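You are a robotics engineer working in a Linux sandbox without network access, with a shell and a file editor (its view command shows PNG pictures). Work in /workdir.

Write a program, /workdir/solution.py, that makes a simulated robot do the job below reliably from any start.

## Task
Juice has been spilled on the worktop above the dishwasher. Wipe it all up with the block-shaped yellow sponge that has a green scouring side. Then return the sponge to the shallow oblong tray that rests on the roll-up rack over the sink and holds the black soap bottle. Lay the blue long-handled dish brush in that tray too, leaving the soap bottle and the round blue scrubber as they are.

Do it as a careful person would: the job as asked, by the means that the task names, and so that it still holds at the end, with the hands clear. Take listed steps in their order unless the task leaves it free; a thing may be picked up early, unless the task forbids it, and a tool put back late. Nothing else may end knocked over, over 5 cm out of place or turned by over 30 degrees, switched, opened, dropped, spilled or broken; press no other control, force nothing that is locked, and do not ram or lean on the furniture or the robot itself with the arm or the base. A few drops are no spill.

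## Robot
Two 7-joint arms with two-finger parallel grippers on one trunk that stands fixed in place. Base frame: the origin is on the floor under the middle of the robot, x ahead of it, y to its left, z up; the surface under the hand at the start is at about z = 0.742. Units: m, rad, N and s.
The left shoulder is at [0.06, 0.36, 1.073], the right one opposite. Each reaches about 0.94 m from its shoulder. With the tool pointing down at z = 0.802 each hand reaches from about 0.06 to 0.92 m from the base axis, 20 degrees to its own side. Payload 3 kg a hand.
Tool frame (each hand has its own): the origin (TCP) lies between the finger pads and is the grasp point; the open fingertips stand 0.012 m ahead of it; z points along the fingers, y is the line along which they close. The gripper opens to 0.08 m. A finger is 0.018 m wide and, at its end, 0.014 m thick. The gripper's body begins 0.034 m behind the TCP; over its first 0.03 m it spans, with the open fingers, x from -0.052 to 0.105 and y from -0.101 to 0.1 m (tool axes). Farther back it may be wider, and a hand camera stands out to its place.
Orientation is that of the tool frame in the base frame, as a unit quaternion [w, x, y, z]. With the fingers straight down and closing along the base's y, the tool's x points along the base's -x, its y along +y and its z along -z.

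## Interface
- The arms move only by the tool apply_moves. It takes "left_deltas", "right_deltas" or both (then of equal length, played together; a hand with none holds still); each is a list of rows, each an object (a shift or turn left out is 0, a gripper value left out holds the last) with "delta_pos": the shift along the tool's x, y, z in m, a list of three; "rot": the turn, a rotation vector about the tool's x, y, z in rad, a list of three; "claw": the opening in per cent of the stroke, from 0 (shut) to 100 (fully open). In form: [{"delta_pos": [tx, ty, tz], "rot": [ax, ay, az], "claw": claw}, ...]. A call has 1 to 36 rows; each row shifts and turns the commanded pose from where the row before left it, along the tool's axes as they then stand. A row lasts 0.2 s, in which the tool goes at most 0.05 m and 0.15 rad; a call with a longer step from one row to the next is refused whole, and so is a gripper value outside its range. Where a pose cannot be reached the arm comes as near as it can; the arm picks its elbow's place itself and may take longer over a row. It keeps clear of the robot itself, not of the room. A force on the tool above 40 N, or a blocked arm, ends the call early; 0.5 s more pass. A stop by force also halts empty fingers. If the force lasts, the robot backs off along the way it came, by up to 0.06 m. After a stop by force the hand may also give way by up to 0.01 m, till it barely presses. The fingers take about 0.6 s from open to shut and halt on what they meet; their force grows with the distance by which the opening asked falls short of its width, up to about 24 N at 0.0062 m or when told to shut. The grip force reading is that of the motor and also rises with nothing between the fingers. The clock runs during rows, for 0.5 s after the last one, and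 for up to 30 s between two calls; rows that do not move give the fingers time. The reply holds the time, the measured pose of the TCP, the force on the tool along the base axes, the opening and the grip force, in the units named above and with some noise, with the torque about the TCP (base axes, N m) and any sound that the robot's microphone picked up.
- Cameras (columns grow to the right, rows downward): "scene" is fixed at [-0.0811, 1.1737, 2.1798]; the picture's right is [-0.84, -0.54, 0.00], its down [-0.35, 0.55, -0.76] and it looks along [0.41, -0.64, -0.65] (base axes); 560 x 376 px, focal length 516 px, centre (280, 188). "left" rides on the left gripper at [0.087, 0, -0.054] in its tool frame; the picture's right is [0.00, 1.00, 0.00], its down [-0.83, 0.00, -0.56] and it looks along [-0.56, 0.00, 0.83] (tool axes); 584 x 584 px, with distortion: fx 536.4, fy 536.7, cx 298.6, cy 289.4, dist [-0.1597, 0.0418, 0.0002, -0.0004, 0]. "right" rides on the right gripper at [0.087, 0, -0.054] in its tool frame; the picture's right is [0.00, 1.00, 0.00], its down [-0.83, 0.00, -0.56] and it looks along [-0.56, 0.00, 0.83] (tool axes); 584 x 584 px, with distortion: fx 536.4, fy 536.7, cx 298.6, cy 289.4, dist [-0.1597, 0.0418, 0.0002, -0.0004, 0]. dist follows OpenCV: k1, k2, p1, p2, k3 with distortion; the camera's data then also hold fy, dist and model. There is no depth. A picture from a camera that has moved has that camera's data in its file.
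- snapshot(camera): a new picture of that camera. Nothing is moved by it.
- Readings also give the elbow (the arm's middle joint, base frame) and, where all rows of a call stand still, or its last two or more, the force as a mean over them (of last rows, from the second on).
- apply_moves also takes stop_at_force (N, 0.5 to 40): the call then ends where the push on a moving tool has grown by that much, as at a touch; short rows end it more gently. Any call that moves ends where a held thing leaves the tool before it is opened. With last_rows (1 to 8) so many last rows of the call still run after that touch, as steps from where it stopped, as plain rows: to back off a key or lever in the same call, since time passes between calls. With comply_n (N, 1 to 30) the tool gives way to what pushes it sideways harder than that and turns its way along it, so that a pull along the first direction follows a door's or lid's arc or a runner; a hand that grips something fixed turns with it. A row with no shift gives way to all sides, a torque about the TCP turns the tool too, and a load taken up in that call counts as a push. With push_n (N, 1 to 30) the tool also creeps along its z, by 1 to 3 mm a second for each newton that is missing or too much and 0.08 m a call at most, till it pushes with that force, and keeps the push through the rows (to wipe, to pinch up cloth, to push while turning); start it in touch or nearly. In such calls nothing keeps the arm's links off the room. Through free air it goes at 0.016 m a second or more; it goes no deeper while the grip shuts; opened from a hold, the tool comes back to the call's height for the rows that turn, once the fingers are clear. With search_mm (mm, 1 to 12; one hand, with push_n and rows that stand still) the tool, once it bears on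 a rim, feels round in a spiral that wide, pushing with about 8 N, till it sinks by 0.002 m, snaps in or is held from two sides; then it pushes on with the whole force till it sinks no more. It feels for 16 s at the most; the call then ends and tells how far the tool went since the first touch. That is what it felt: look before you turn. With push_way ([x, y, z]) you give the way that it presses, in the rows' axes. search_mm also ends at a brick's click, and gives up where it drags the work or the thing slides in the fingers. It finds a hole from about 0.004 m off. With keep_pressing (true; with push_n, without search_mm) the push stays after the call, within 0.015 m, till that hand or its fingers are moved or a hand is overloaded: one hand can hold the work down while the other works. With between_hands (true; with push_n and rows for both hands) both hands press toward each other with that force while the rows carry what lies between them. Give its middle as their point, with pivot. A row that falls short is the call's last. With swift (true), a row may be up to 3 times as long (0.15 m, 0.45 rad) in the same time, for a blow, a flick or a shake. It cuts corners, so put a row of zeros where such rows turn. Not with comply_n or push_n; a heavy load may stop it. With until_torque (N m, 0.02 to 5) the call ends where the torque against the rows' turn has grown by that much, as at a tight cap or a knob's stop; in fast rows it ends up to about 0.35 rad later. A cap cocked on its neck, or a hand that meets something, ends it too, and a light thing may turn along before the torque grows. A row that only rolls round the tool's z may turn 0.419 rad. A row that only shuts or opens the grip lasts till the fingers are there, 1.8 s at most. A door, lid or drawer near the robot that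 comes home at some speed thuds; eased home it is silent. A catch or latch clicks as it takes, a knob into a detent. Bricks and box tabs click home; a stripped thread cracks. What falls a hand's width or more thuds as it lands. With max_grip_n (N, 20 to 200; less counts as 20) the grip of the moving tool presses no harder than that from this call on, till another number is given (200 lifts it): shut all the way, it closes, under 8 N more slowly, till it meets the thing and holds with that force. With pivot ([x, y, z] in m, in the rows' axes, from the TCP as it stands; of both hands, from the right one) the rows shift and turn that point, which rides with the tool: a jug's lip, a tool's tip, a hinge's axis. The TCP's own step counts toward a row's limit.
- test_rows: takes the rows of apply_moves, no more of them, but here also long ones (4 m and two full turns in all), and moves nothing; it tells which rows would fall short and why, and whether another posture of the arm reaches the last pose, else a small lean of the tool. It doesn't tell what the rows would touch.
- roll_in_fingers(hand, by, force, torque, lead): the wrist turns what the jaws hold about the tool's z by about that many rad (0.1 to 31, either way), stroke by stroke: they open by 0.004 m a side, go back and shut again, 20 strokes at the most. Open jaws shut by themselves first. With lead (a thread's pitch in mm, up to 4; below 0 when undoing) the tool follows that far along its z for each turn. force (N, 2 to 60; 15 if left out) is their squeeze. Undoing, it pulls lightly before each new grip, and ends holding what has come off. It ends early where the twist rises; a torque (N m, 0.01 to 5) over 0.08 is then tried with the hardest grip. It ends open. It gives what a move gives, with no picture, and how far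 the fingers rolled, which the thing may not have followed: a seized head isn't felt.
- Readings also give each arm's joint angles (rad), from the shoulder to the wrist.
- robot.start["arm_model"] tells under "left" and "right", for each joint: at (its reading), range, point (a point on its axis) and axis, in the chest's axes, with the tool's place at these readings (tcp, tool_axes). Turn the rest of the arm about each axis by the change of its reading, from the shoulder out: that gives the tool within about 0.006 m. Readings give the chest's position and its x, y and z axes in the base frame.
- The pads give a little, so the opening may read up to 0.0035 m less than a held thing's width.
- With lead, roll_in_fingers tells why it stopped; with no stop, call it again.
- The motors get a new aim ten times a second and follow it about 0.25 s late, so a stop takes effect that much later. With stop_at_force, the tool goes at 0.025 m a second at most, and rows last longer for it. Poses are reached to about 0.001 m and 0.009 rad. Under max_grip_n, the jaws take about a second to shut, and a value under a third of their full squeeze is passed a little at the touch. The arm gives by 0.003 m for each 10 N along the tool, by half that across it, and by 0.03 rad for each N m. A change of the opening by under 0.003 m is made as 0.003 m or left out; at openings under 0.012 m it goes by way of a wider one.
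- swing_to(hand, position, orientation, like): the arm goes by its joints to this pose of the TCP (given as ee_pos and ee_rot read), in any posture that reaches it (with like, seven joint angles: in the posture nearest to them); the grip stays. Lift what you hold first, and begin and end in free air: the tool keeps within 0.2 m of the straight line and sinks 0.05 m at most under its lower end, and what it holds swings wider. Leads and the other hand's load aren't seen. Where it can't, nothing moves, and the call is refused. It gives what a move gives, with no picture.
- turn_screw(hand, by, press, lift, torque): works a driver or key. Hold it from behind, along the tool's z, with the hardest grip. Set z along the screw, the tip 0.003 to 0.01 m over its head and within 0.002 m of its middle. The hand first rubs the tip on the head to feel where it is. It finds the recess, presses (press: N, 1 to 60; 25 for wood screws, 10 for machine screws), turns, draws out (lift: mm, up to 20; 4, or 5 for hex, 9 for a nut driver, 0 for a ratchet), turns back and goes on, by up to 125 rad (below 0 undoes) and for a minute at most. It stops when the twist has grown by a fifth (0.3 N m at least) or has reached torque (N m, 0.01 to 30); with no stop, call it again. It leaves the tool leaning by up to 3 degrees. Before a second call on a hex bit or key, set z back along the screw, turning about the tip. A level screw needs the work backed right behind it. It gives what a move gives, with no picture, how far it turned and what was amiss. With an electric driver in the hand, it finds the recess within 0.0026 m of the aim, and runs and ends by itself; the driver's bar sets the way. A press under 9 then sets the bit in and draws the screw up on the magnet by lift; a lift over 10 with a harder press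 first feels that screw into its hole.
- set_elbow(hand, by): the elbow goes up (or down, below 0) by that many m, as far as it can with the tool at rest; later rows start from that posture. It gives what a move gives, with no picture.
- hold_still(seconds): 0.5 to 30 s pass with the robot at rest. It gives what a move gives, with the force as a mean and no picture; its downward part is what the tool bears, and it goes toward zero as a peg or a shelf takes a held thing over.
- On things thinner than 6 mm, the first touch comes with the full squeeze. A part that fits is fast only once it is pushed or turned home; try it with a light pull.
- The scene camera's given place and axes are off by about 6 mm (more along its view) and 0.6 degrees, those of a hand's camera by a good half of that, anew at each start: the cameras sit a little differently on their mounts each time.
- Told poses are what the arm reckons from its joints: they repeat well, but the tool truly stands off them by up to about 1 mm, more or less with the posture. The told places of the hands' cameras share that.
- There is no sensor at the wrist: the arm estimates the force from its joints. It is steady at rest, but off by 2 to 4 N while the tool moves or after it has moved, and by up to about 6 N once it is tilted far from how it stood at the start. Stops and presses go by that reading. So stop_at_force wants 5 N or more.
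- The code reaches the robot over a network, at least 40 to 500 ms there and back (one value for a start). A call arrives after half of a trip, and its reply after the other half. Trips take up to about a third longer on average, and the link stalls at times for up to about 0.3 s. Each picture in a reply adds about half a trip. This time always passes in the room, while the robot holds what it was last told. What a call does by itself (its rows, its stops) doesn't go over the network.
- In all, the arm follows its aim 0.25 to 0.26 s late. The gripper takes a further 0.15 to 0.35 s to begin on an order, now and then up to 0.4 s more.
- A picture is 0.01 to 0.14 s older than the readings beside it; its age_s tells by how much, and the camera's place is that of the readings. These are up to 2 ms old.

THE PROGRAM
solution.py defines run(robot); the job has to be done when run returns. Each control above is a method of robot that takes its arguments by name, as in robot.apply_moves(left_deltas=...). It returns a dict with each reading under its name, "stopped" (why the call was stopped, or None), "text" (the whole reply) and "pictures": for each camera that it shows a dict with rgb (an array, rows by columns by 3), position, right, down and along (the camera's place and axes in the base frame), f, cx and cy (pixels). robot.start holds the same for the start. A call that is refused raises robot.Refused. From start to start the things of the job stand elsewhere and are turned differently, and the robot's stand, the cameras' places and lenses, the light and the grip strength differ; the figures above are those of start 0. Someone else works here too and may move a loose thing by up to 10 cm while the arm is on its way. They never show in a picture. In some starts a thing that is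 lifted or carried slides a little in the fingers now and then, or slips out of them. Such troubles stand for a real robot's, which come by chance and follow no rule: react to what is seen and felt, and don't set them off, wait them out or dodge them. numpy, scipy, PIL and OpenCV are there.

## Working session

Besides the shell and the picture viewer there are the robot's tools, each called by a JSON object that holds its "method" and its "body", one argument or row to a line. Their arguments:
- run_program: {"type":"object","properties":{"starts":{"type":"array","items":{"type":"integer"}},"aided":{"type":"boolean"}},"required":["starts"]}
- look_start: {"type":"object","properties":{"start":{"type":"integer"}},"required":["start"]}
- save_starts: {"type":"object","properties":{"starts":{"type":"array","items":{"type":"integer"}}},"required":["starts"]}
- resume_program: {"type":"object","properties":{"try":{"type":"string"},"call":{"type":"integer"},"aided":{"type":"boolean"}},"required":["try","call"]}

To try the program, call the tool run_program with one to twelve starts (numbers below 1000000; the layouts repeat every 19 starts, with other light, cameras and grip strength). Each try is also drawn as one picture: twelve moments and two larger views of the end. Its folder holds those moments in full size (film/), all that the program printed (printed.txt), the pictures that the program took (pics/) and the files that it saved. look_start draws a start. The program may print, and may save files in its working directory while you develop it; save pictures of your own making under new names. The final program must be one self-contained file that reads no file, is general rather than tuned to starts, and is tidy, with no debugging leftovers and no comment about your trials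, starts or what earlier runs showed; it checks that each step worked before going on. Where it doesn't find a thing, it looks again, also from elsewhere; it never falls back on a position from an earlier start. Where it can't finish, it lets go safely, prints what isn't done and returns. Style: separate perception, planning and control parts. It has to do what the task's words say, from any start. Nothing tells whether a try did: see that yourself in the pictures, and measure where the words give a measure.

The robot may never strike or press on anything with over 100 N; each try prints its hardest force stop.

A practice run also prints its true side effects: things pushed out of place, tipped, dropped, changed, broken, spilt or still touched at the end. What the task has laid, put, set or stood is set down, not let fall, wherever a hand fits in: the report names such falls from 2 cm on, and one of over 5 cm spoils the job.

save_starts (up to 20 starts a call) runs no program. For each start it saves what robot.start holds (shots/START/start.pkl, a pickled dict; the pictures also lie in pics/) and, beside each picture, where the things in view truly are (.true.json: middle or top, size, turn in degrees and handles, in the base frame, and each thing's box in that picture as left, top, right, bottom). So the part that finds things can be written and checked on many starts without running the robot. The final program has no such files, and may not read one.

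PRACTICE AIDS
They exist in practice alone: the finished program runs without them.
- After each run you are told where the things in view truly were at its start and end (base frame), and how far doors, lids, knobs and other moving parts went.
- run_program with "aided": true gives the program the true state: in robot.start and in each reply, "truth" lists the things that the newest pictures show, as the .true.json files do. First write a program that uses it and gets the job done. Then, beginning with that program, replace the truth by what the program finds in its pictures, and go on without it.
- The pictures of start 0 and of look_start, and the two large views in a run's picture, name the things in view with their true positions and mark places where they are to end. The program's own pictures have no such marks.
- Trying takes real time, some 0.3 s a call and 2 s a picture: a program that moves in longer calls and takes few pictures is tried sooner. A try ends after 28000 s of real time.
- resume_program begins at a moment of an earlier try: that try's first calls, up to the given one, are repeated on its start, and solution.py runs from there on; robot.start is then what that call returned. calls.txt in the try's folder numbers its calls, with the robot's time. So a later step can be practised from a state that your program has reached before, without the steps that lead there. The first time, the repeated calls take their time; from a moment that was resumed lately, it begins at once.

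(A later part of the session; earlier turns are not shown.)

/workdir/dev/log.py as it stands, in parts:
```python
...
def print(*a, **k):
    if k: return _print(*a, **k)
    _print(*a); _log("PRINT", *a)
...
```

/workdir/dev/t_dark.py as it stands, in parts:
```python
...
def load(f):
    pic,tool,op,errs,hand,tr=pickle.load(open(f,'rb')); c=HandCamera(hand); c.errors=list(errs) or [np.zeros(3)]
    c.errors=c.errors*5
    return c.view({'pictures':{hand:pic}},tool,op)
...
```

{"method": "run_program", "body": {
  "starts": [195,144,192,197,220,221,226,227],
  "aided": true
}}

```text
start 195: the program ran to its end; ended at 207 s after 136 calls; force stops 0; side effects: none; picture: runs/018_start195/film.png
truly, at the start (base frame, m): sponge middle [0.53, 0.35, 0.929]; sponge tray top [0.707, -0.153, 0.932], turned -90.0 degrees; dish brush middle [0.713, 0.136, 0.94], turned 121.0 degrees; rack rod middle [0.653, -0.197, 0.925], turned to -0.0 degrees (shut 0.0, open 42.0); rack rod middle [0.653, -0.212, 0.925], turned to 0.0 degrees (shut 0.0, open 42.0); rack rod middle [0.653, -0.182, 0.925], turned to 0.0 degrees (shut 0.0, open 42.0); scrubber grip middle [0.728, -0.138, 1.0], turned -78.0 degrees; rack rod middle [0.653, -0.228, 0.925], turned to -0.0 degrees (shut 0.0, open 42.0); rack rod middle [0.653, -0.167, 0.925], turned to -0.0 degrees (shut 0.0, open 42.0); rack rod middle [0.653, -0.243, 0.925], turned to -0.0 degrees (shut 0.0, open 42.0); rack rod middle [0.653, -0.152, 0.925], turned to -0.0 degrees (shut 0.0, open 42.0); rack rod middle [0.653, -0.137, 0.925], turned to 0.0 degrees (shut 0.0, open 42.0); rack rod middle [0.653, -0.122, 0.925], turned to 0.0 degrees (shut 0.0, open 42.0); rack rod middle [0.653, -0.107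, 0.925], turned to 0.0 degrees (shut 0.0, open 42.0); roll-up drying rack middle [0.653, -0.288, 0.924], turned -90.0 degrees; pull-down spray head middle [0.691, -0.456, 1.174], slid to -0.0 (shut 0.0, open 0.058)
truly, at the end (base frame, m): sponge middle [0.605, -0.125, 0.946]; dish brush middle [0.658, -0.209, 0.958], turned 172.0 degrees; pull-down spray head middle [0.691, -0.456, 1.174], slid to -0.0 (shut 0.0, open 0.058); roll-up drying rack middle [0.653, -0.288, 0.924], turned -90.0 degrees; tap spout middle [0.813, -0.456, 1.251], turned to 0.0 degrees (shut 0.0, open 35.0); rack rod middle [0.653, -0.243, 0.925], turned to -0.0 degrees (shut 0.0, open 42.0); rack rod middle [0.653, -0.228, 0.925], turned to -0.0 degrees (shut 0.0, open 42.0); rack rod middle [0.653, -0.212, 0.925], turned to 0.0 degrees (shut 0.0, open 42.0); rack rod middle [0.653, -0.197, 0.925], turned to -0.0 degrees (shut 0.0, open 42.0); paper towel roll middle [0.816, 0.562, 1.062], turned -90.0 degrees; rack rod middle [0.653, -0.182, 0.925], turned to -0.0 degrees (shut 0.0, open 42.0); rack rod middle [0.653, -0.167, 0.925], turned to 0.0 degrees (shut 0.0, open 42.0)
truly, parts that move: rack rod turns from 0 (shut) to 42 (open) degrees: -0 at the start, -0 to -0 on the way, -0 at the end; rack rod turns from 0 (shut) to 42 (open) degrees: 0 at the start, 0 to 0 on the way, 0 at the end; rack rod turns from 0 (shut) to 42 (open) degrees: 0 at the start, 0 to 0 on the way, -0 at the end; rack rod turns from 0 (shut) to 42 (open) degrees: -0 at the start, -0 to -0 on the way, -0 at the end; rack rod turns from 0 (shut) to 42 (open) degrees: -0 at the start, -0 to -0 on the way, 0 at the end; rack rod turns from 0 (shut) to 42 (open) degrees: -0 at the start, -0 to -0 on the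 way, -0 at the end; rack rod turns from 0 (shut) to 42 (open) degrees: -0 at the start, -0 to -0 on the way, -0 at the end; rack rod turns from 0 (shut) to 42 (open) degrees: 0 at the start, 0 to 0 on the way, -0 at the end
done: the juice is wiped up, the sponge and the brush lie in the tray

start 144: the program ran to its end; ended at 235 s after 156 calls; force stops 0; side effects: none; picture: runs/018_start144/film.png
truly, at the start (base frame, m): sponge middle [0.73, 0.35, 0.929]; sponge tray top [0.907, -0.153, 0.932], turned -90.0 degrees; dish brush middle [0.873, 0.206, 0.94], turned -43.0 degrees; rack rod middle [0.853, -0.182, 0.925], turned to 0.0 degrees (shut 0.0, open 42.0); rack rod middle [0.853, -0.167, 0.925], turned to -0.0 degrees (shut 0.0, open 42.0); rack rod middle [0.853, -0.197, 0.925], turned to -0.0 degrees (shut 0.0, open 42.0); rack rod middle [0.853, -0.152, 0.925], turned to -0.0 degrees (shut 0.0, open 42.0); rack rod middle [0.853, -0.212, 0.925], turned to 0.0 degrees (shut 0.0, open 42.0); rack rod middle [0.853, -0.137, 0.925], turned to 0.0 degrees (shut 0.0, open 42.0); rack rod middle [0.853, -0.228, 0.925], turned to -0.0 degrees (shut 0.0, open 42.0); rack rod middle [0.853, -0.122, 0.925], turned to 0.0 degrees (shut 0.0, open 42.0); rack rod middle [0.853, -0.243, 0.925], turned to -0.0 degrees (shut 0.0, open 42.0); rack rod middle [0.853, -0.107, 0.925], turned to 0.0 degrees (shut 0.0, open 42.0); rack rod middle [0.853, -0.092, 0.925], turned to -0.0 degrees (shut 0.0, open 42.0); rack rod middle [0.853, -0.077, 0.925], turned to -0.0 degrees (shut 0.0, open 42.0); rack rod middle [0.853, -0.061, 0.925], turned to 0.0 degrees (shut 0.0, open 42.0)
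truly, at the end (base frame, m): sponge middle [0.804, -0.125, 0.946]; dish brush middle [0.854, -0.202, 0.948], turned 178.0 degrees
truly, parts that move: rack rod turns from 0 (shut) to 42 (open) degrees: 0 at the start, 0 to 0 on the way, -0 at the end; rack rod turns from 0 (shut) to 42 (open) degrees: -0 at the start, -0 to -0 on the way, 0 at the end; rack rod turns from 0 (shut) to 42 (open) degrees: -0 at the start, -0 to -0 on the way, -0 at the end; rack rod turns from 0 (shut) to 42 (open) degrees: -0 at the start, -0 to -0 on the way, -0 at the end; rack rod turns from 0 (shut) to 42 (open) degrees: 0 at the start, 0 to 0 on the way, 0 at the end; rack rod turns from 0 (shut) to 42 (open) degrees: 0 at the start, 0 to 0 on the way, -0 at the end; rack rod turns from 0 (shut) to 42 (open) degrees: -0 at the start, -0 to -0 on the way, -0 at the end; rack rod turns from 0 (shut) to 42 (open) degrees: 0 at the start, 0 to 0 on the way, 0 at the end
trying again: the left arm was stopped in row 22 (left hand): the held thing left the tool; the commanded pose is now the measured one
done: the juice is wiped up, the sponge and the brush lie in the tray

start 192: the program ran to its end; ended at 199 s after 135 calls; force stops 0; side effects: none; picture: runs/018_start192/film.png
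truly, at the start (base frame, m): sponge middle [0.53, 0.4, 0.929]; dish brush middle [0.637, 0.463, 0.94], turned -87.0 degrees; soap pump middle [0.842, -0.116, 1.147], slid to -0.0 (shut 0.0, open 0.011); scrubber grip middle [0.728, -0.088, 1.0], turned -78.0 degrees; pot scrubber middle [0.728, -0.088, 0.953]; rack rod middle [0.653, -0.117, 0.925], turned to -0.0 degrees (shut 0.0, open 42.0); rack rod middle [0.653, -0.132, 0.925], turned to 0.0 degrees (shut 0.0, open 42.0); rack rod middle [0.653, -0.102, 0.925], turned to -0.0 degrees (shut 0.0, open 42.0); rack rod middle [0.653, -0.147, 0.925], turned to -0.0 degrees (shut 0.0, open 42.0); rack rod middle [0.653, -0.087, 0.925], turned to 0.0 degrees (shut 0.0, open 42.0); rack rod middle [0.653, -0.162, 0.925], turned to 0.0 degrees (shut 0.0, open 42.0); sponge tray middle [0.707, -0.103, 0.938], turned -88.0 degrees; rack rod middle [0.653, -0.072, 0.925], turned to 0.0 degrees (shut 0.0, open 42.0); rack rod middle [0.653, -0.178, 0.925], turned to -0.0 degrees (shut 0.0, open 42.0); rack rod middle [0.653, -0.057, 0.925], turned to 0.0 degrees (shut 0.0, open 42.0); rack rod middle [0.653, -0.193, 0.925], turned to -0.0 degrees (shut 0.0, open 42.0)
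truly, at the end (base frame, m): sponge middle [0.587, -0.139, 0.946]; dish brush middle [0.659, -0.147, 0.975], turned 175.0 degrees; pull-down spray head middle [0.691, -0.406, 1.174], slid to -0.0 (shut 0.0, open 0.058); tap spout middle [0.813, -0.406, 1.251], turned to 0.0 degrees (shut 0.0, open 35.0); roll-up drying rack middle [0.653, -0.238, 0.924], turned -90.0 degrees; rack rod middle [0.653, -0.193, 0.925], turned to 0.0 degrees (shut 0.0, open 42.0); rack rod middle [0.653, -0.178, 0.925], turned to -0.0 degrees (shut 0.0, open 42.0)
truly, parts that move: soap pump slides from 0 (shut) to 11 (open) mm: -0 at the start, -0 to -0 on the way, -0 at the end; rack rod turns from 0 (shut) to 42 (open) degrees: -0 at the start, -0 to -0 on the way, 0 at the end; rack rod turns from 0 (shut) to 42 (open) degrees: 0 at the start, 0 to 0 on the way, -0 at the end; rack rod turns from 0 (shut) to 42 (open) degrees: -0 at the start, -0 to -0 on the way, 0 at the end; rack rod turns from 0 (shut) to 42 (open) degrees: -0 at the start, -0 to -0 on the way, -0 at the end; rack rod turns from 0 (shut) to 42 (open) degrees: 0 at the start, 0 to 0 on the way, 0 at the end; rack rod turns from 0 (shut) to 42 (open) degrees: 0 at the start, 0 to 0 on the way, 0 at the end; rack rod turns from 0 (shut) to 42 (open) degrees: 0 at the start, 0 to 0 on the way, 0 at the end
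done: the juice is wiped up, the sponge and the brush lie in the tray

start 197: the program ran to its end; ended at 305 s after 175 calls; force stops 0; side effects: none; picture: runs/018_start197/film.png
truly, at the start (base frame, m): sponge middle [0.58, 0.3, 0.929]; sponge tray top [0.757, -0.203, 0.932], turned -90.0 degrees; dish brush middle [0.755, 0.292, 0.94], turned -12.0 degrees; rack rod middle [0.703, -0.247, 0.925], turned to -0.0 degrees (shut 0.0, open 42.0); rack rod middle [0.703, -0.232, 0.925], turned to 0.0 degrees (shut 0.0, open 42.0); rack rod middle [0.703, -0.262, 0.925], turned to 0.0 degrees (shut 0.0, open 42.0); rack rod middle [0.703, -0.217, 0.925], turned to -0.0 degrees (shut 0.0, open 42.0); rack rod middle [0.703, -0.277, 0.925], turned to -0.0 degrees (shut 0.0, open 42.0); rack rod middle [0.703, -0.202, 0.925], turned to -0.0 degrees (shut 0.0, open 42.0); rack rod middle [0.703, -0.293, 0.925], turned to -0.0 degrees (shut 0.0, open 42.0); rack rod middle [0.703, -0.187, 0.925], turned to 0.0 degrees (shut 0.0, open 42.0); rack rod middle [0.703, -0.172, 0.925], turned to 0.0 degrees (shut 0.0, open 42.0); rack rod middle [0.703, -0.157, 0.925], turned to 0.0 degrees (shut 0.0, open 42.0); roll-up drying rack middle [0.703, -0.338, 0.924], turned -90.0 degrees; rack rod middle [0.703, -0.142, 0.925], turned to -0.0 degrees (shut 0.0, open 42.0); rack rod middle [0.703, -0.126, 0.925], turned to -0.0 degrees (shut 0.0, open 42.0)
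truly, at the end (base frame, m): sponge middle [0.657, -0.177, 0.946]; dish brush middle [0.71, -0.262, 0.958], turned 173.0 degrees; roll-up drying rack middle [0.703, -0.338, 0.924], turned -90.0 degrees; rack rod middle [0.703, -0.293, 0.925], turned to -0.0 degrees (shut 0.0, open 42.0); rack rod middle [0.703, -0.277, 0.925], turned to -0.0 degrees (shut 0.0, open 42.0); rack rod middle [0.703, -0.262, 0.925], turned to 0.0 degrees (shut 0.0, open 42.0); rack rod middle [0.703, -0.247, 0.925], turned to -0.0 degrees (shut 0.0, open 42.0); rack rod middle [0.703, -0.232, 0.925], turned to -0.0 degrees (shut 0.0, open 42.0); rack rod middle [0.703, -0.217, 0.925], turned to 0.0 degrees (shut 0.0, open 42.0)
truly, parts that move: rack rod turns from 0 (shut) to 42 (open) degrees: -0 at the start, -0 to -0 on the way, -0 at the end; rack rod turns from 0 (shut) to 42 (open) degrees: 0 at the start, 0 to 0 on the way, -0 at the end; rack rod turns from 0 (shut) to 42 (open) degrees: 0 at the start, 0 to 0 on the way, 0 at the end; rack rod turns from 0 (shut) to 42 (open) degrees: -0 at the start, -0 to -0 on the way, 0 at the end; rack rod turns from 0 (shut) to 42 (open) degrees: -0 at the start, -0 to -0 on the way, -0 at the end; rack rod turns from 0 (shut) to 42 (open) degrees: -0 at the start, -0 to -0 on the way, -0 at the end; rack rod turns from 0 (shut) to 42 (open) degrees: -0 at the start, -0 to -0 on the way, -0 at the end; rack rod turns from 0 (shut) to 42 (open) degrees: 0 at the start, 0 to 0 on the way, -0 at the end
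trying again: the left arm was stopped in row 18 (left hand): the held thing left the tool; the commanded pose is now the measured one
done: the juice is wiped up, the sponge and the brush lie in the tray

start 220: the program ran to its end; ended at 227 s after 155 calls; force stops 0; side effects: none; picture: runs/018_start220/film.png
truly, at the start (base frame, m): sponge middle [0.73, 0.35, 0.929]; sponge tray top [0.907, -0.153, 0.932], turned -90.0 degrees; dish brush middle [0.873, 0.206, 0.94], turned -43.0 degrees; rack rod middle [0.853, -0.212, 0.925], turned to 0.0 degrees (shut 0.0, open 42.0); rack rod middle [0.853, -0.197, 0.925], turned to -0.0 degrees (shut 0.0, open 42.0); rack rod middle [0.853, -0.228, 0.925], turned to -0.0 degrees (shut 0.0, open 42.0); rack rod middle [0.853, -0.182, 0.925], turned to 0.0 degrees (shut 0.0, open 42.0); rack rod middle [0.853, -0.243, 0.925], turned to -0.0 degrees (shut 0.0, open 42.0); rack rod middle [0.853, -0.167, 0.925], turned to -0.0 degrees (shut 0.0, open 42.0); rack rod middle [0.853, -0.152, 0.925], turned to -0.0 degrees (shut 0.0, open 42.0); rack rod middle [0.853, -0.137, 0.925], turned to 0.0 degrees (shut 0.0, open 42.0); rack rod middle [0.853, -0.122, 0.925], turned to 0.0 degrees (shut 0.0, open 42.0); roll-up drying rack middle [0.853, -0.288, 0.924], turned -90.0 degrees; rack rod middle [0.853, -0.107, 0.925], turned to 0.0 degrees (shut 0.0, open 42.0); rack rod middle [0.853, -0.092, 0.925], turned to -0.0 degrees (shut 0.0, open 42.0); rack rod middle [0.853, -0.077, 0.925], turned to -0.0 degrees (shut 0.0, open 42.0)
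truly, at the end (base frame, m): sponge middle [0.806, -0.121, 0.946]; sponge tray top [0.907, -0.152, 0.932], turned -90.0 degrees; dish brush middle [0.861, -0.205, 0.958], turned 174.0 degrees
truly, parts that move: rack rod turns from 0 (shut) to 42 (open) degrees: 0 at the start, 0 to 0 on the way, 0 at the end; rack rod turns from 0 (shut) to 42 (open) degrees: -0 at the start, -0 to -0 on the way, -0 at the end; rack rod turns from 0 (shut) to 42 (open) degrees: -0 at the start, -0 to -0 on the way, -0 at the end; rack rod turns from 0 (shut) to 42 (open) degrees: 0 at the start, 0 to 0 on the way, -0 at the end; rack rod turns from 0 (shut) to 42 (open) degrees: -0 at the start, -0 to -0 on the way, -0 at the end; rack rod turns from 0 (shut) to 42 (open) degrees: -0 at the start, -0 to -0 on the way, 0 at the end; rack rod turns from 0 (shut) to 42 (open) degrees: -0 at the start, -0 to -0 on the way, -0 at the end; rack rod turns from 0 (shut) to 42 (open) degrees: 0 at the start, 0 to 0 on the way, 0 at the end
done: the juice is wiped up, the sponge and the brush lie in the tray

start 221: the program ran to its end; ended at 233 s after 132 calls; force stops 0; side effects: none; picture: runs/018_start221/film.png
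truly, at the start (base frame, m): sponge middle [0.58, 0.3, 0.929]; sponge tray top [0.757, -0.203, 0.932], turned -90.0 degrees; dish brush middle [0.742, 0.011, 0.94], turned -36.0 degrees; scrubber grip middle [0.778, -0.188, 1.0], turned -78.0 degrees; rack rod middle [0.703, -0.232, 0.925], turned to 0.0 degrees (shut 0.0, open 42.0); rack rod middle [0.703, -0.247, 0.925], turned to -0.0 degrees (shut 0.0, open 42.0); rack rod middle [0.703, -0.217, 0.925], turned to -0.0 degrees (shut 0.0, open 42.0); rack rod middle [0.703, -0.262, 0.925], turned to 0.0 degrees (shut 0.0, open 42.0); rack rod middle [0.703, -0.202, 0.925], turned to -0.0 degrees (shut 0.0, open 42.0); rack rod middle [0.703, -0.278, 0.925], turned to -0.0 degrees (shut 0.0, open 42.0); rack rod middle [0.703, -0.187, 0.925], turned to 0.0 degrees (shut 0.0, open 42.0); pull-down spray head middle [0.741, -0.506, 1.174], slid to -0.0 (shut 0.0, open 0.058); rack rod middle [0.703, -0.293, 0.925], turned to -0.0 degrees (shut 0.0, open 42.0); rack rod middle [0.703, -0.172, 0.925], turned to 0.0 degrees (shut 0.0, open 42.0); pot scrubber middle [0.778, -0.188, 0.953]; rack rod middle [0.703, -0.157, 0.925], turned to 0.0 degrees (shut 0.0, open 42.0)
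truly, at the end (base frame, m): sponge middle [0.66, -0.24, 0.946]; dish brush middle [0.703, -0.238, 0.975], turned 178.0 degrees; roll-up drying rack middle [0.703, -0.338, 0.924], turned -90.0 degrees; rack rod middle [0.703, -0.293, 0.925], turned to 0.0 degrees (shut 0.0, open 42.0); rack rod middle [0.703, -0.278, 0.925], turned to -0.0 degrees (shut 0.0, open 42.0); rack rod middle [0.703, -0.262, 0.925], turned to 0.0 degrees (shut 0.0, open 42.0); rack rod middle [0.703, -0.247, 0.925], turned to -0.0 degrees (shut 0.0, open 42.0); rack rod middle [0.703, -0.232, 0.925], turned to -0.0 degrees (shut 0.0, open 42.0); rack rod middle [0.703, -0.217, 0.925], turned to 0.0 degrees (shut 0.0, open 42.0)
truly, parts that move: rack rod turns from 0 (shut) to 42 (open) degrees: 0 at the start, 0 to 0 on the way, -0 at the end; rack rod turns from 0 (shut) to 42 (open) degrees: -0 at the start, -0 to -0 on the way, -0 at the end; rack rod turns from 0 (shut) to 42 (open) degrees: -0 at the start, -0 to -0 on the way, 0 at the end; rack rod turns from 0 (shut) to 42 (open) degrees: 0 at the start, 0 to 0 on the way, 0 at the end; rack rod turns from 0 (shut) to 42 (open) degrees: -0 at the start, -0 to -0 on the way, 0 at the end; rack rod turns from 0 (shut) to 42 (open) degrees: -0 at the start, -0 to -0 on the way, -0 at the end; rack rod turns from 0 (shut) to 42 (open) degrees: 0 at the start, 0 to 0 on the way, 0 at the end; pull-down spray head slides from 0 (shut) to 58 (open) mm: -0 at the start, -0 to -0 on the way, -0 at the end
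done: the juice is wiped up, the sponge and the brush lie in the tray

start 226: the program ran to its end; ended at 196 s after 133 calls; force stops 0; side effects: none; picture: runs/018_start226/film.png
truly, at the start (base frame, m): sponge middle [0.58, 0.3, 0.929]; sponge tray top [0.757, -0.203, 0.932], turned -90.0 degrees; dish brush middle [0.839, -0.007, 0.94], turned 163.0 degrees; rack rod middle [0.703, -0.262, 0.925], turned to 0.0 degrees (shut 0.0, open 42.0); rack rod middle [0.703, -0.247, 0.925], turned to -0.0 degrees (shut 0.0, open 42.0); rack rod middle [0.703, -0.278, 0.925], turned to -0.0 degrees (shut 0.0, open 42.0); rack rod middle [0.703, -0.232, 0.925], turned to 0.0 degrees (shut 0.0, open 42.0); rack rod middle [0.703, -0.293, 0.925], turned to -0.0 degrees (shut 0.0, open 42.0); rack rod middle [0.703, -0.217, 0.925], turned to -0.0 degrees (shut 0.0, open 42.0); rack rod middle [0.703, -0.202, 0.925], turned to -0.0 degrees (shut 0.0, open 42.0); scrubber grip middle [0.778, -0.188, 1.0], turned -78.0 degrees; rack rod middle [0.703, -0.187, 0.925], turned to 0.0 degrees (shut 0.0, open 42.0); roll-up drying rack middle [0.703, -0.338, 0.924], turned -90.0 degrees; rack rod middle [0.703, -0.172, 0.925], turned to 0.0 degrees (shut 0.0, open 42.0); rack rod middle [0.703, -0.157, 0.925], turned to 0.0 degrees (shut 0.0, open 42.0); pull-down spray head middle [0.741, -0.506, 1.174], slid to -0.0 (shut 0.0, open 0.058)
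truly, at the end (base frame, m): sponge middle [0.652, -0.176, 0.946]; dish brush middle [0.721, -0.251, 0.958], turned 176.0 degrees; pull-down spray head middle [0.741, -0.506, 1.174], slid to -0.0 (shut 0.0, open 0.058); roll-up drying rack middle [0.703, -0.338, 0.924], turned -90.0 degrees; rack rod middle [0.703, -0.293, 0.925], turned to -0.0 degrees (shut 0.0, open 42.0); rack rod middle [0.703, -0.278, 0.925], turned to -0.0 degrees (shut 0.0, open 42.0); rack rod middle [0.703, -0.262, 0.925], turned to 0.0 degrees (shut 0.0, open 42.0); rack rod middle [0.703, -0.247, 0.925], turned to -0.0 degrees (shut 0.0, open 42.0); rack rod middle [0.703, -0.232, 0.925], turned to -0.0 degrees (shut 0.0, open 42.0); rack rod middle [0.703, -0.217, 0.925], turned to 0.0 degrees (shut 0.0, open 42.0)
truly, parts that move: rack rod turns from 0 (shut) to 42 (open) degrees: 0 at the start, 0 to 0 on the way, 0 at the end; rack rod turns from 0 (shut) to 42 (open) degrees: -0 at the start, -0 to -0 on the way, -0 at the end; rack rod turns from 0 (shut) to 42 (open) degrees: -0 at the start, -0 to -0 on the way, -0 at the end; rack rod turns from 0 (shut) to 42 (open) degrees: 0 at the start, 0 to 0 on the way, -0 at the end; rack rod turns from 0 (shut) to 42 (open) degrees: -0 at the start, -0 to -0 on the way, -0 at the end; rack rod turns from 0 (shut) to 42 (open) degrees: -0 at the start, -0 to -0 on the way, 0 at the end; rack rod turns from 0 (shut) to 42 (open) degrees: -0 at the start, -0 to -0 on the way, -0 at the end; rack rod turns from 0 (shut) to 42 (open) degrees: 0 at the start, 0 to 0 on the way, 0 at the end
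done: the juice is wiped up, the sponge and the brush lie in the tray

start 227: the program ran to its end; ended at 252 s after 153 calls; force stops 0; side effects: none; picture: runs/018_start227/film.png
truly, at the start (base frame, m): sponge middle [0.58, 0.3, 0.929]; sponge tray top [0.757, -0.203, 0.932], turned -90.0 degrees; dish brush middle [0.714, 0.303, 0.94], turned -93.0 degrees; pull-down spray head middle [0.741, -0.506, 1.174], slid to -0.0 (shut 0.0, open 0.058); scrubber grip middle [0.778, -0.188, 1.0], turned -78.0 degrees; rack rod middle [0.703, -0.262, 0.925], turned to 0.0 degrees (shut 0.0, open 42.0); rack rod middle [0.703, -0.247, 0.925], turned to -0.0 degrees (shut 0.0, open 42.0); rack rod middle [0.703, -0.278, 0.925], turned to -0.0 degrees (shut 0.0, open 42.0); rack rod middle [0.703, -0.232, 0.925], turned to 0.0 degrees (shut 0.0, open 42.0); rack rod middle [0.703, -0.293, 0.925], turned to -0.0 degrees (shut 0.0, open 42.0); rack rod middle [0.703, -0.217, 0.925], turned to -0.0 degrees (shut 0.0, open 42.0); soap pump middle [0.892, -0.216, 1.147], slid to -0.0 (shut 0.0, open 0.011); rack rod middle [0.703, -0.202, 0.925], turned to -0.0 degrees (shut 0.0, open 42.0); rack rod middle [0.703, -0.187, 0.925], turned to 0.0 degrees (shut 0.0, open 42.0); roll-up drying rack middle [0.703, -0.338, 0.924], turned -90.0 degrees; rack rod middle [0.703, -0.172, 0.925], turned to 0.0 degrees (shut 0.0, open 42.0)
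truly, at the end (base frame, m): sponge middle [0.654, -0.178, 0.946]; dish brush middle [0.712, -0.259, 0.958], turned 175.0 degrees; pull-down spray head middle [0.741, -0.506, 1.174], slid to -0.0 (shut 0.0, open 0.058); roll-up drying rack middle [0.703, -0.338, 0.924], turned -90.0 degrees; rack rod middle [0.703, -0.293, 0.925], turned to -0.0 degrees (shut 0.0, open 42.0); rack rod middle [0.703, -0.278, 0.925], turned to -0.0 degrees (shut 0.0, open 42.0); rack rod middle [0.703, -0.262, 0.925], turned to 0.0 degrees (shut 0.0, open 42.0); rack rod middle [0.703, -0.247, 0.925], turned to -0.0 degrees (shut 0.0, open 42.0); rack rod middle [0.703, -0.232, 0.925], turned to -0.0 degrees (shut 0.0, open 42.0); rack rod middle [0.703, -0.217, 0.925], turned to 0.0 degrees (shut 0.0, open 42.0)
truly, parts that move: pull-down spray head slides from 0 (shut) to 58 (open) mm: -0 at the start, -0 to -0 on the way, -0 at the end; rack rod turns from 0 (shut) to 42 (open) degrees: 0 at the start, 0 to 0 on the way, 0 at the end; rack rod turns from 0 (shut) to 42 (open) degrees: -0 at the start, -0 to -0 on the way, -0 at the end; rack rod turns from 0 (shut) to 42 (open) degrees: -0 at the start, -0 to -0 on the way, -0 at the end; rack rod turns from 0 (shut) to 42 (open) degrees: 0 at the start, 0 to 0 on the way, -0 at the end; rack rod turns from 0 (shut) to 42 (open) degrees: -0 at the start, -0 to -0 on the way, -0 at the end; rack rod turns from 0 (shut) to 42 (open) degrees: -0 at the start, -0 to -0 on the way, 0 at the end; soap pump slides from 0 (shut) to 11 (open) mm: -0 at the start, -0 to -0 on the way, -0 at the end
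trying again: the left arm was stopped in row 10 (left hand): the held thing left the tool; the commanded pose is now the measured one
done: the juice is wiped up, the sponge and the brush lie in the tray
```

```bash
cd /workdir && cat > dev/trace.py <<'EOF'
import pickle,sys,re,numpy as np
run=sys.argv[1]; L=open(f'runs/{run}/log.txt').read().split('\n'); on=False
for l in L:
    if 'PLAN dish' in l: on=True; print(l[:170])
    if not on: continue
    if 'PRINT' in l or 'settle' in l or 'measure' in l: print(l[:150])
    m=re.search(r'look . v(\d+)',l)
    if m:
        pic,tool,op,_,_,tr=pickle.load(open(f'runs/{run}/v{m[1]}.pkl','rb'))
        if op<0.07: print(l.strip(),'tcp',tool[:3,3].round(3),'w',op,[(t['name'][:3],t['centre'],t.get('yaw')) for t in tr if t['name'] in('sponge','dish brush')])
EOF
python3 dev/trace.py 018_start192; python3 dev/trace.py 018_start221;  python3 dev/trace.py 018_start195 | head -10
```

```text
 126.1 PLAN dish brush left site [0.007 0.    0.046] tilt/yaw [ 0.    -0.017  1.613] goal [ 0.573 -0.147  0.932] -5 cost 1.9 strokes 0
140.7    look l v38 tcp [0.64  0.388 0.961] w 0.0476 [('spo', [0.603, -0.075, 0.946], None), ('dis', [0.636, 0.463, 0.94], -87.0)]
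142.4    look l v39 tcp [0.64  0.388 0.99 ] w 0.0476 [('spo', [0.603, -0.075, 0.946], None), ('dis', [0.636, 0.463, 0.969], -87.0)]
146.4    look l v40 tcp [0.527 0.044 0.989] w 0.0476 [('spo', [0.603, -0.075, 0.946], None), ('dis', [0.588, 0.081, 0.956], -149.0)]
148.0    look l v41 tcp [0.528 0.044 1.021] w 0.0476 [('spo', [0.603, -0.075, 0.946], None), ('dis', [0.589, 0.081, 0.987], -148.0)]
150.9    look l v42 tcp [ 0.459 -0.162  1.02 ] w 0.0476 [('spo', [0.587, -0.129, 0.946], None), ('dis', [0.532, -0.169, 0.989], 175.0)]
153.7    look l v43 tcp [ 0.581 -0.147  1.021] w 0.0476 [('spo', [0.587, -0.129, 0.946], None), ('dis', [0.651, -0.154, 0.985], 175.0)]
156.2    look l v44 tcp [ 0.581 -0.144  0.994] w 0.0476 [('spo', [0.586, -0.14, 0.945], None), ('dis', [0.656, -0.15, 0.976], 176.0)]
 172.7   measure dish brush m 0.89 at [ 0.579 -0.141  0.999] yaw -3 tilt 12 bottom 0.9290 ERR [-4.2  1.7 -0.6] yaw 2.1
 172.7   settle dish brush m 0.89 at [ 0.579 -0.141  0.999] yaw -3 tilt 12 bottom 0.9290 ERR [-4.2  1.7 -0.6] yaw 2.1
 177.4   measure scrubber m 0.95 at [ 0.724 -0.09   0.974] yaw 124 tilt 9 bottom 0.9262
 177.4   settle scrubber m 0.92 at [ 0.724 -0.089  0.972] yaw 114 tilt 0 bottom 0.9321
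 183.7   measure sponge m 0.94 at [ 0.587 -0.139  0.946] yaw 85 tilt 4 bottom 0.9292 ERR [-0.2  0.5  0.4] yaw -6.9
 188.3   measure sponge m 0.95 at [ 0.586 -0.139  0.947] yaw 85 tilt 2 bottom 0.9316 ERR [-0.7  0.3  0.8] yaw -6.6
 188.3   settle sponge m 0.95 at [ 0.586 -0.139  0.946] yaw 85 tilt 0 bottom 0.9321 ERR [-0.5  0.3  0.1] yaw -6.5
 198.6 PRINT done: the juice is wiped up, the sponge and the brush lie in the tray
 153.9 PLAN dish brush right site [0.007 0.    0.046] tilt/yaw [0.053 0.187 3.105] goal [ 0.624 -0.249  0.931] -5 cost 3.9 strokes 0
171.3    look r v38 tcp [ 0.803 -0.034  0.96 ] w 0.0475 [('spo', [0.654, -0.175, 0.946], None), ('dis', [0.742, 0.012, 0.94], -36.0)]
173.9    look r v39 tcp [ 0.803 -0.033  1.02 ] w 0.0475 [('spo', [0.654, -0.175, 0.946], None), ('dis', [0.742, 0.012, 1.0], -36.0)]
176.4    look r v40 tcp [ 0.684 -0.049  1.02 ] w 0.0475 [('spo', [0.654, -0.175, 0.946], None), ('dis', [0.623, -0.003, 1.001], -36.0)]
185.0    look r v41 tcp [ 0.51  -0.265  1.02 ] w 0.0472 [('spo', [0.648, -0.224, 0.946], None), ('dis', [0.584, -0.268, 0.991], 179.0)]
187.8    look r v42 tcp [ 0.63 -0.25  1.02] w 0.0472 [('spo', [0.648, -0.224, 0.946], None), ('dis', [0.702, -0.25, 0.986], -179.0)]
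191.0    look r v43 tcp [ 0.63  -0.248  0.995] w 0.0472 [('spo', [0.655, -0.24, 0.946], None), ('dis', [0.705, -0.249, 0.967], -179.0)]
 202.6   measure dish brush m 0.91 at [ 0.624 -0.236  0.998] yaw -1 tilt 14 bottom 0.9223 ERR [-4.4  0.9 -3.8] yaw 0.9
 202.6   settle dish brush m 0.91 at [ 0.624 -0.236  0.998] yaw -1 tilt 14 bottom 0.9223 ERR [-4.4  0.9 -3.8] yaw 0.9
 208.6   measure scrubber m 0.95 at [ 0.781 -0.183  0.971] yaw -63 tilt 6 bottom 0.9258
 208.6   settle scrubber m 0.93 at [ 0.781 -0.183  0.971] yaw -67 tilt 0 bottom 0.9315
 216.0   measure sponge m 0.97 at [ 0.66  -0.241  0.945] yaw 83 tilt 1 bottom 0.9304 ERR [-0.  -1.3 -0.7] yaw -8.7
 221.7   measure sponge m 0.97 at [ 0.659 -0.241  0.946] yaw 82 tilt 1 bottom 0.9311 ERR [-0.7 -0.7  0.1] yaw -9.8
 221.7   settle sponge m 0.97 at [ 0.66  -0.241  0.945] yaw 82 tilt 0 bottom 0.9315 ERR [-0.2 -0.6 -0.5] yaw -9.6
 232.7 PRINT done: the juice is wiped up, the sponge and the brush lie in the tray
 136.3 PLAN dish brush left site [0.007 0.    0.046] tilt/yaw [ 0.    -0.127 -1.019] goal [ 0.575 -0.197  0.929] -6 cost 2.4 strokes 0
149.1    look l v38 tcp [0.674 0.201 0.957] w 0.0477 [('spo', [0.605, -0.125, 0.946], None), ('dis', [0.713, 0.136, 0.941], 121.0)]
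151.1    look l v39 tcp [0.674 0.201 0.989] w 0.0477 [('spo', [0.605, -0.125, 0.946], None), ('dis', [0.713, 0.136, 0.972], 121.0)]
153.3    look l v40 tcp [0.554 0.186 0.989] w 0.0477 [('spo', [0.605, -0.125, 0.946], None), ('dis', [0.593, 0.121, 0.972], 121.0)]
155.4    look l v41 tcp [0.532 0.093 0.988] w 0.0477 [('spo', [0.605, -0.125, 0.946], None), ('dis', [0.585, 0.037, 0.972], 133.0)]
157.1    look l v42 tcp [0.532 0.092 1.019] w 0.0477 [('spo', [0.605, -0.125, 0.946], None), ('dis', [0.585, 0.036, 1.002], 133.0)]
160.9    look l v43 tcp [ 0.464 -0.213  1.019] w 0.0475 [('spo', [0.605, -0.125, 0.946], None), ('dis', [0.537, -0.224, 0.994], 172.0)]
163.2    look l v44 tcp [ 0.582 -0.198  1.018] w 0.0475 [('spo', [0.605, -0.125, 0.946], None), ('dis', [0.656, -0.209, 0.993], 172.0)]
164.8    look l v45 tcp [ 0.582 -0.199  0.991] w 0.0475 [('spo', [0.605, -0.125, 0.946], None), ('dis', [0.656, -0.21, 0.967], 172.0)]
 183.7   measure dish brush m 0.88 at [ 0.578 -0.198  0.966] yaw -8 tilt 3 bottom 0.9318 ERR [-2.1 -0.1 -1.1] yaw 0.0
```

```bash
cd /workdir && cat > dev/droop.py <<'EOF'
import pickle,sys,re,glob,numpy as np
np.set_printoptions(precision=0,suppress=True)
for run in sorted(sum((glob.glob(a) for a in sys.argv[1:]),[])):
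    rows=[];cur=None
    for l in open(run+'/log.txt'):
        if 'PLAN' in l or 'PRINT' in l:
            cur=None
            if 'PLAN dish' in l: cur=[re.search(r'site \[(\S+)',l)[1]]; rows.append(cur)
        m=re.search(r'look . v(\d+)',l)
        if m and cur is not None:
            pic,tool,op,_,_,tr=pickle.load(open(f'{run}/v{m[1]}.pkl','rb'))
            b=[t for t in tr or [] if t['name']=='dish brush']
            if op<0.07 and b: cur.append((float(l.split()[0]),(np.linalg.inv(tool)@[*b[0]['centre'],1])[:3]*1e3,m[1]))
    for r in rows:
        if len(r)>2:
            d=np.array([x[1]-r[1][1] for x in r[1:]])
            if np.abs(d).max()>2.5: print(run[5:],r[0],'v'+r[1][2],' '.join('%.0fs%s'%(x[0]-r[1][0],y) for x,y in zip(r[2:],d[1:])))
            else: print('.',end='')
EOF
python3 dev/droop.py 'runs/01[35678]_*'
```

```text
................015_start185 0.007 v37 2s[-0.  0. -0.] 4s[-0. -0. -1.] 10s[-3.  5. 10.] 12s[-3.  5.  9.] 14s[-2.  5.  7.]
.....016_start194 0.007 v37 2s[ 0. -0. -0.] 4s[ 0. -0. -0.] 8s[0. 1. 0.] 11s[2. 1. 3.] 13s[1. 1. 3.]
..................016_start208 0.005 v58 2s[-9.  8. 39.] 4s[-9.  8. 39.] 8s[-62. -27.  52.]
..017_start144 0.006 v50 1s[-0.  0.  0.] 3s[0. 1. 0.] 6s[ 0.  1. -2.] 8s[-0.  1. -1.] 9s[-1.  1. -6.]
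.017_start174 0.007 v44 2s[1. 1. 3.] 4s[1. 1. 3.] 8s[0. 1. 4.] 10s[1. 1. 4.] 12s[0. 1. 4.]
017_start192 0.007 v36 2s[1. 1. 5.]
..017_start193 0.007 v44 2s[ 0. -0.  0.] 4s[ 0. -0.  0.] 7s[2. 2. 8.] 9s[2. 2. 9.] 11s[2. 1. 9.] 12s[2. 1. 8.] 14s[3. 1. 9.]
...........018_start192 0.007 v38 2s[ 0. -0. -0.] 6s[ 4. -1. 12.] 7s[ 4. -1. 13.] 10s[ 2. -1. 10.] 13s[ 5. -1. 15.] 16s[-0.  0. -2.]
018_start195 0.007 v38 2s[ 0. -0.  0.] 4s[-0.  0.  1.] 6s[-1.  0.  0.] 8s[-1.  0.  1.] 12s[ 3. -3.  9.] 14s[ 3. -3.  9.] 16s[ 2. -3.  7.]
.....018_start221 0.007 v38 3s[0. 0. 0.] 5s[ 1. -0. -1.] 14s[-2.  4.  9.] 16s[-2.  8. 14.] 20s[-4.  6.  8.]
018_start226 0.007 v38 2s[ 0. -0. -0.] 4s[ 1. -1.  1.] 6s[-0.  1.  4.] 8s[-0.  1.  4.] 10s[0. 1. 4.] 13s[-0.  2.  4.] 14s[-0.  2.  4.]
..
```

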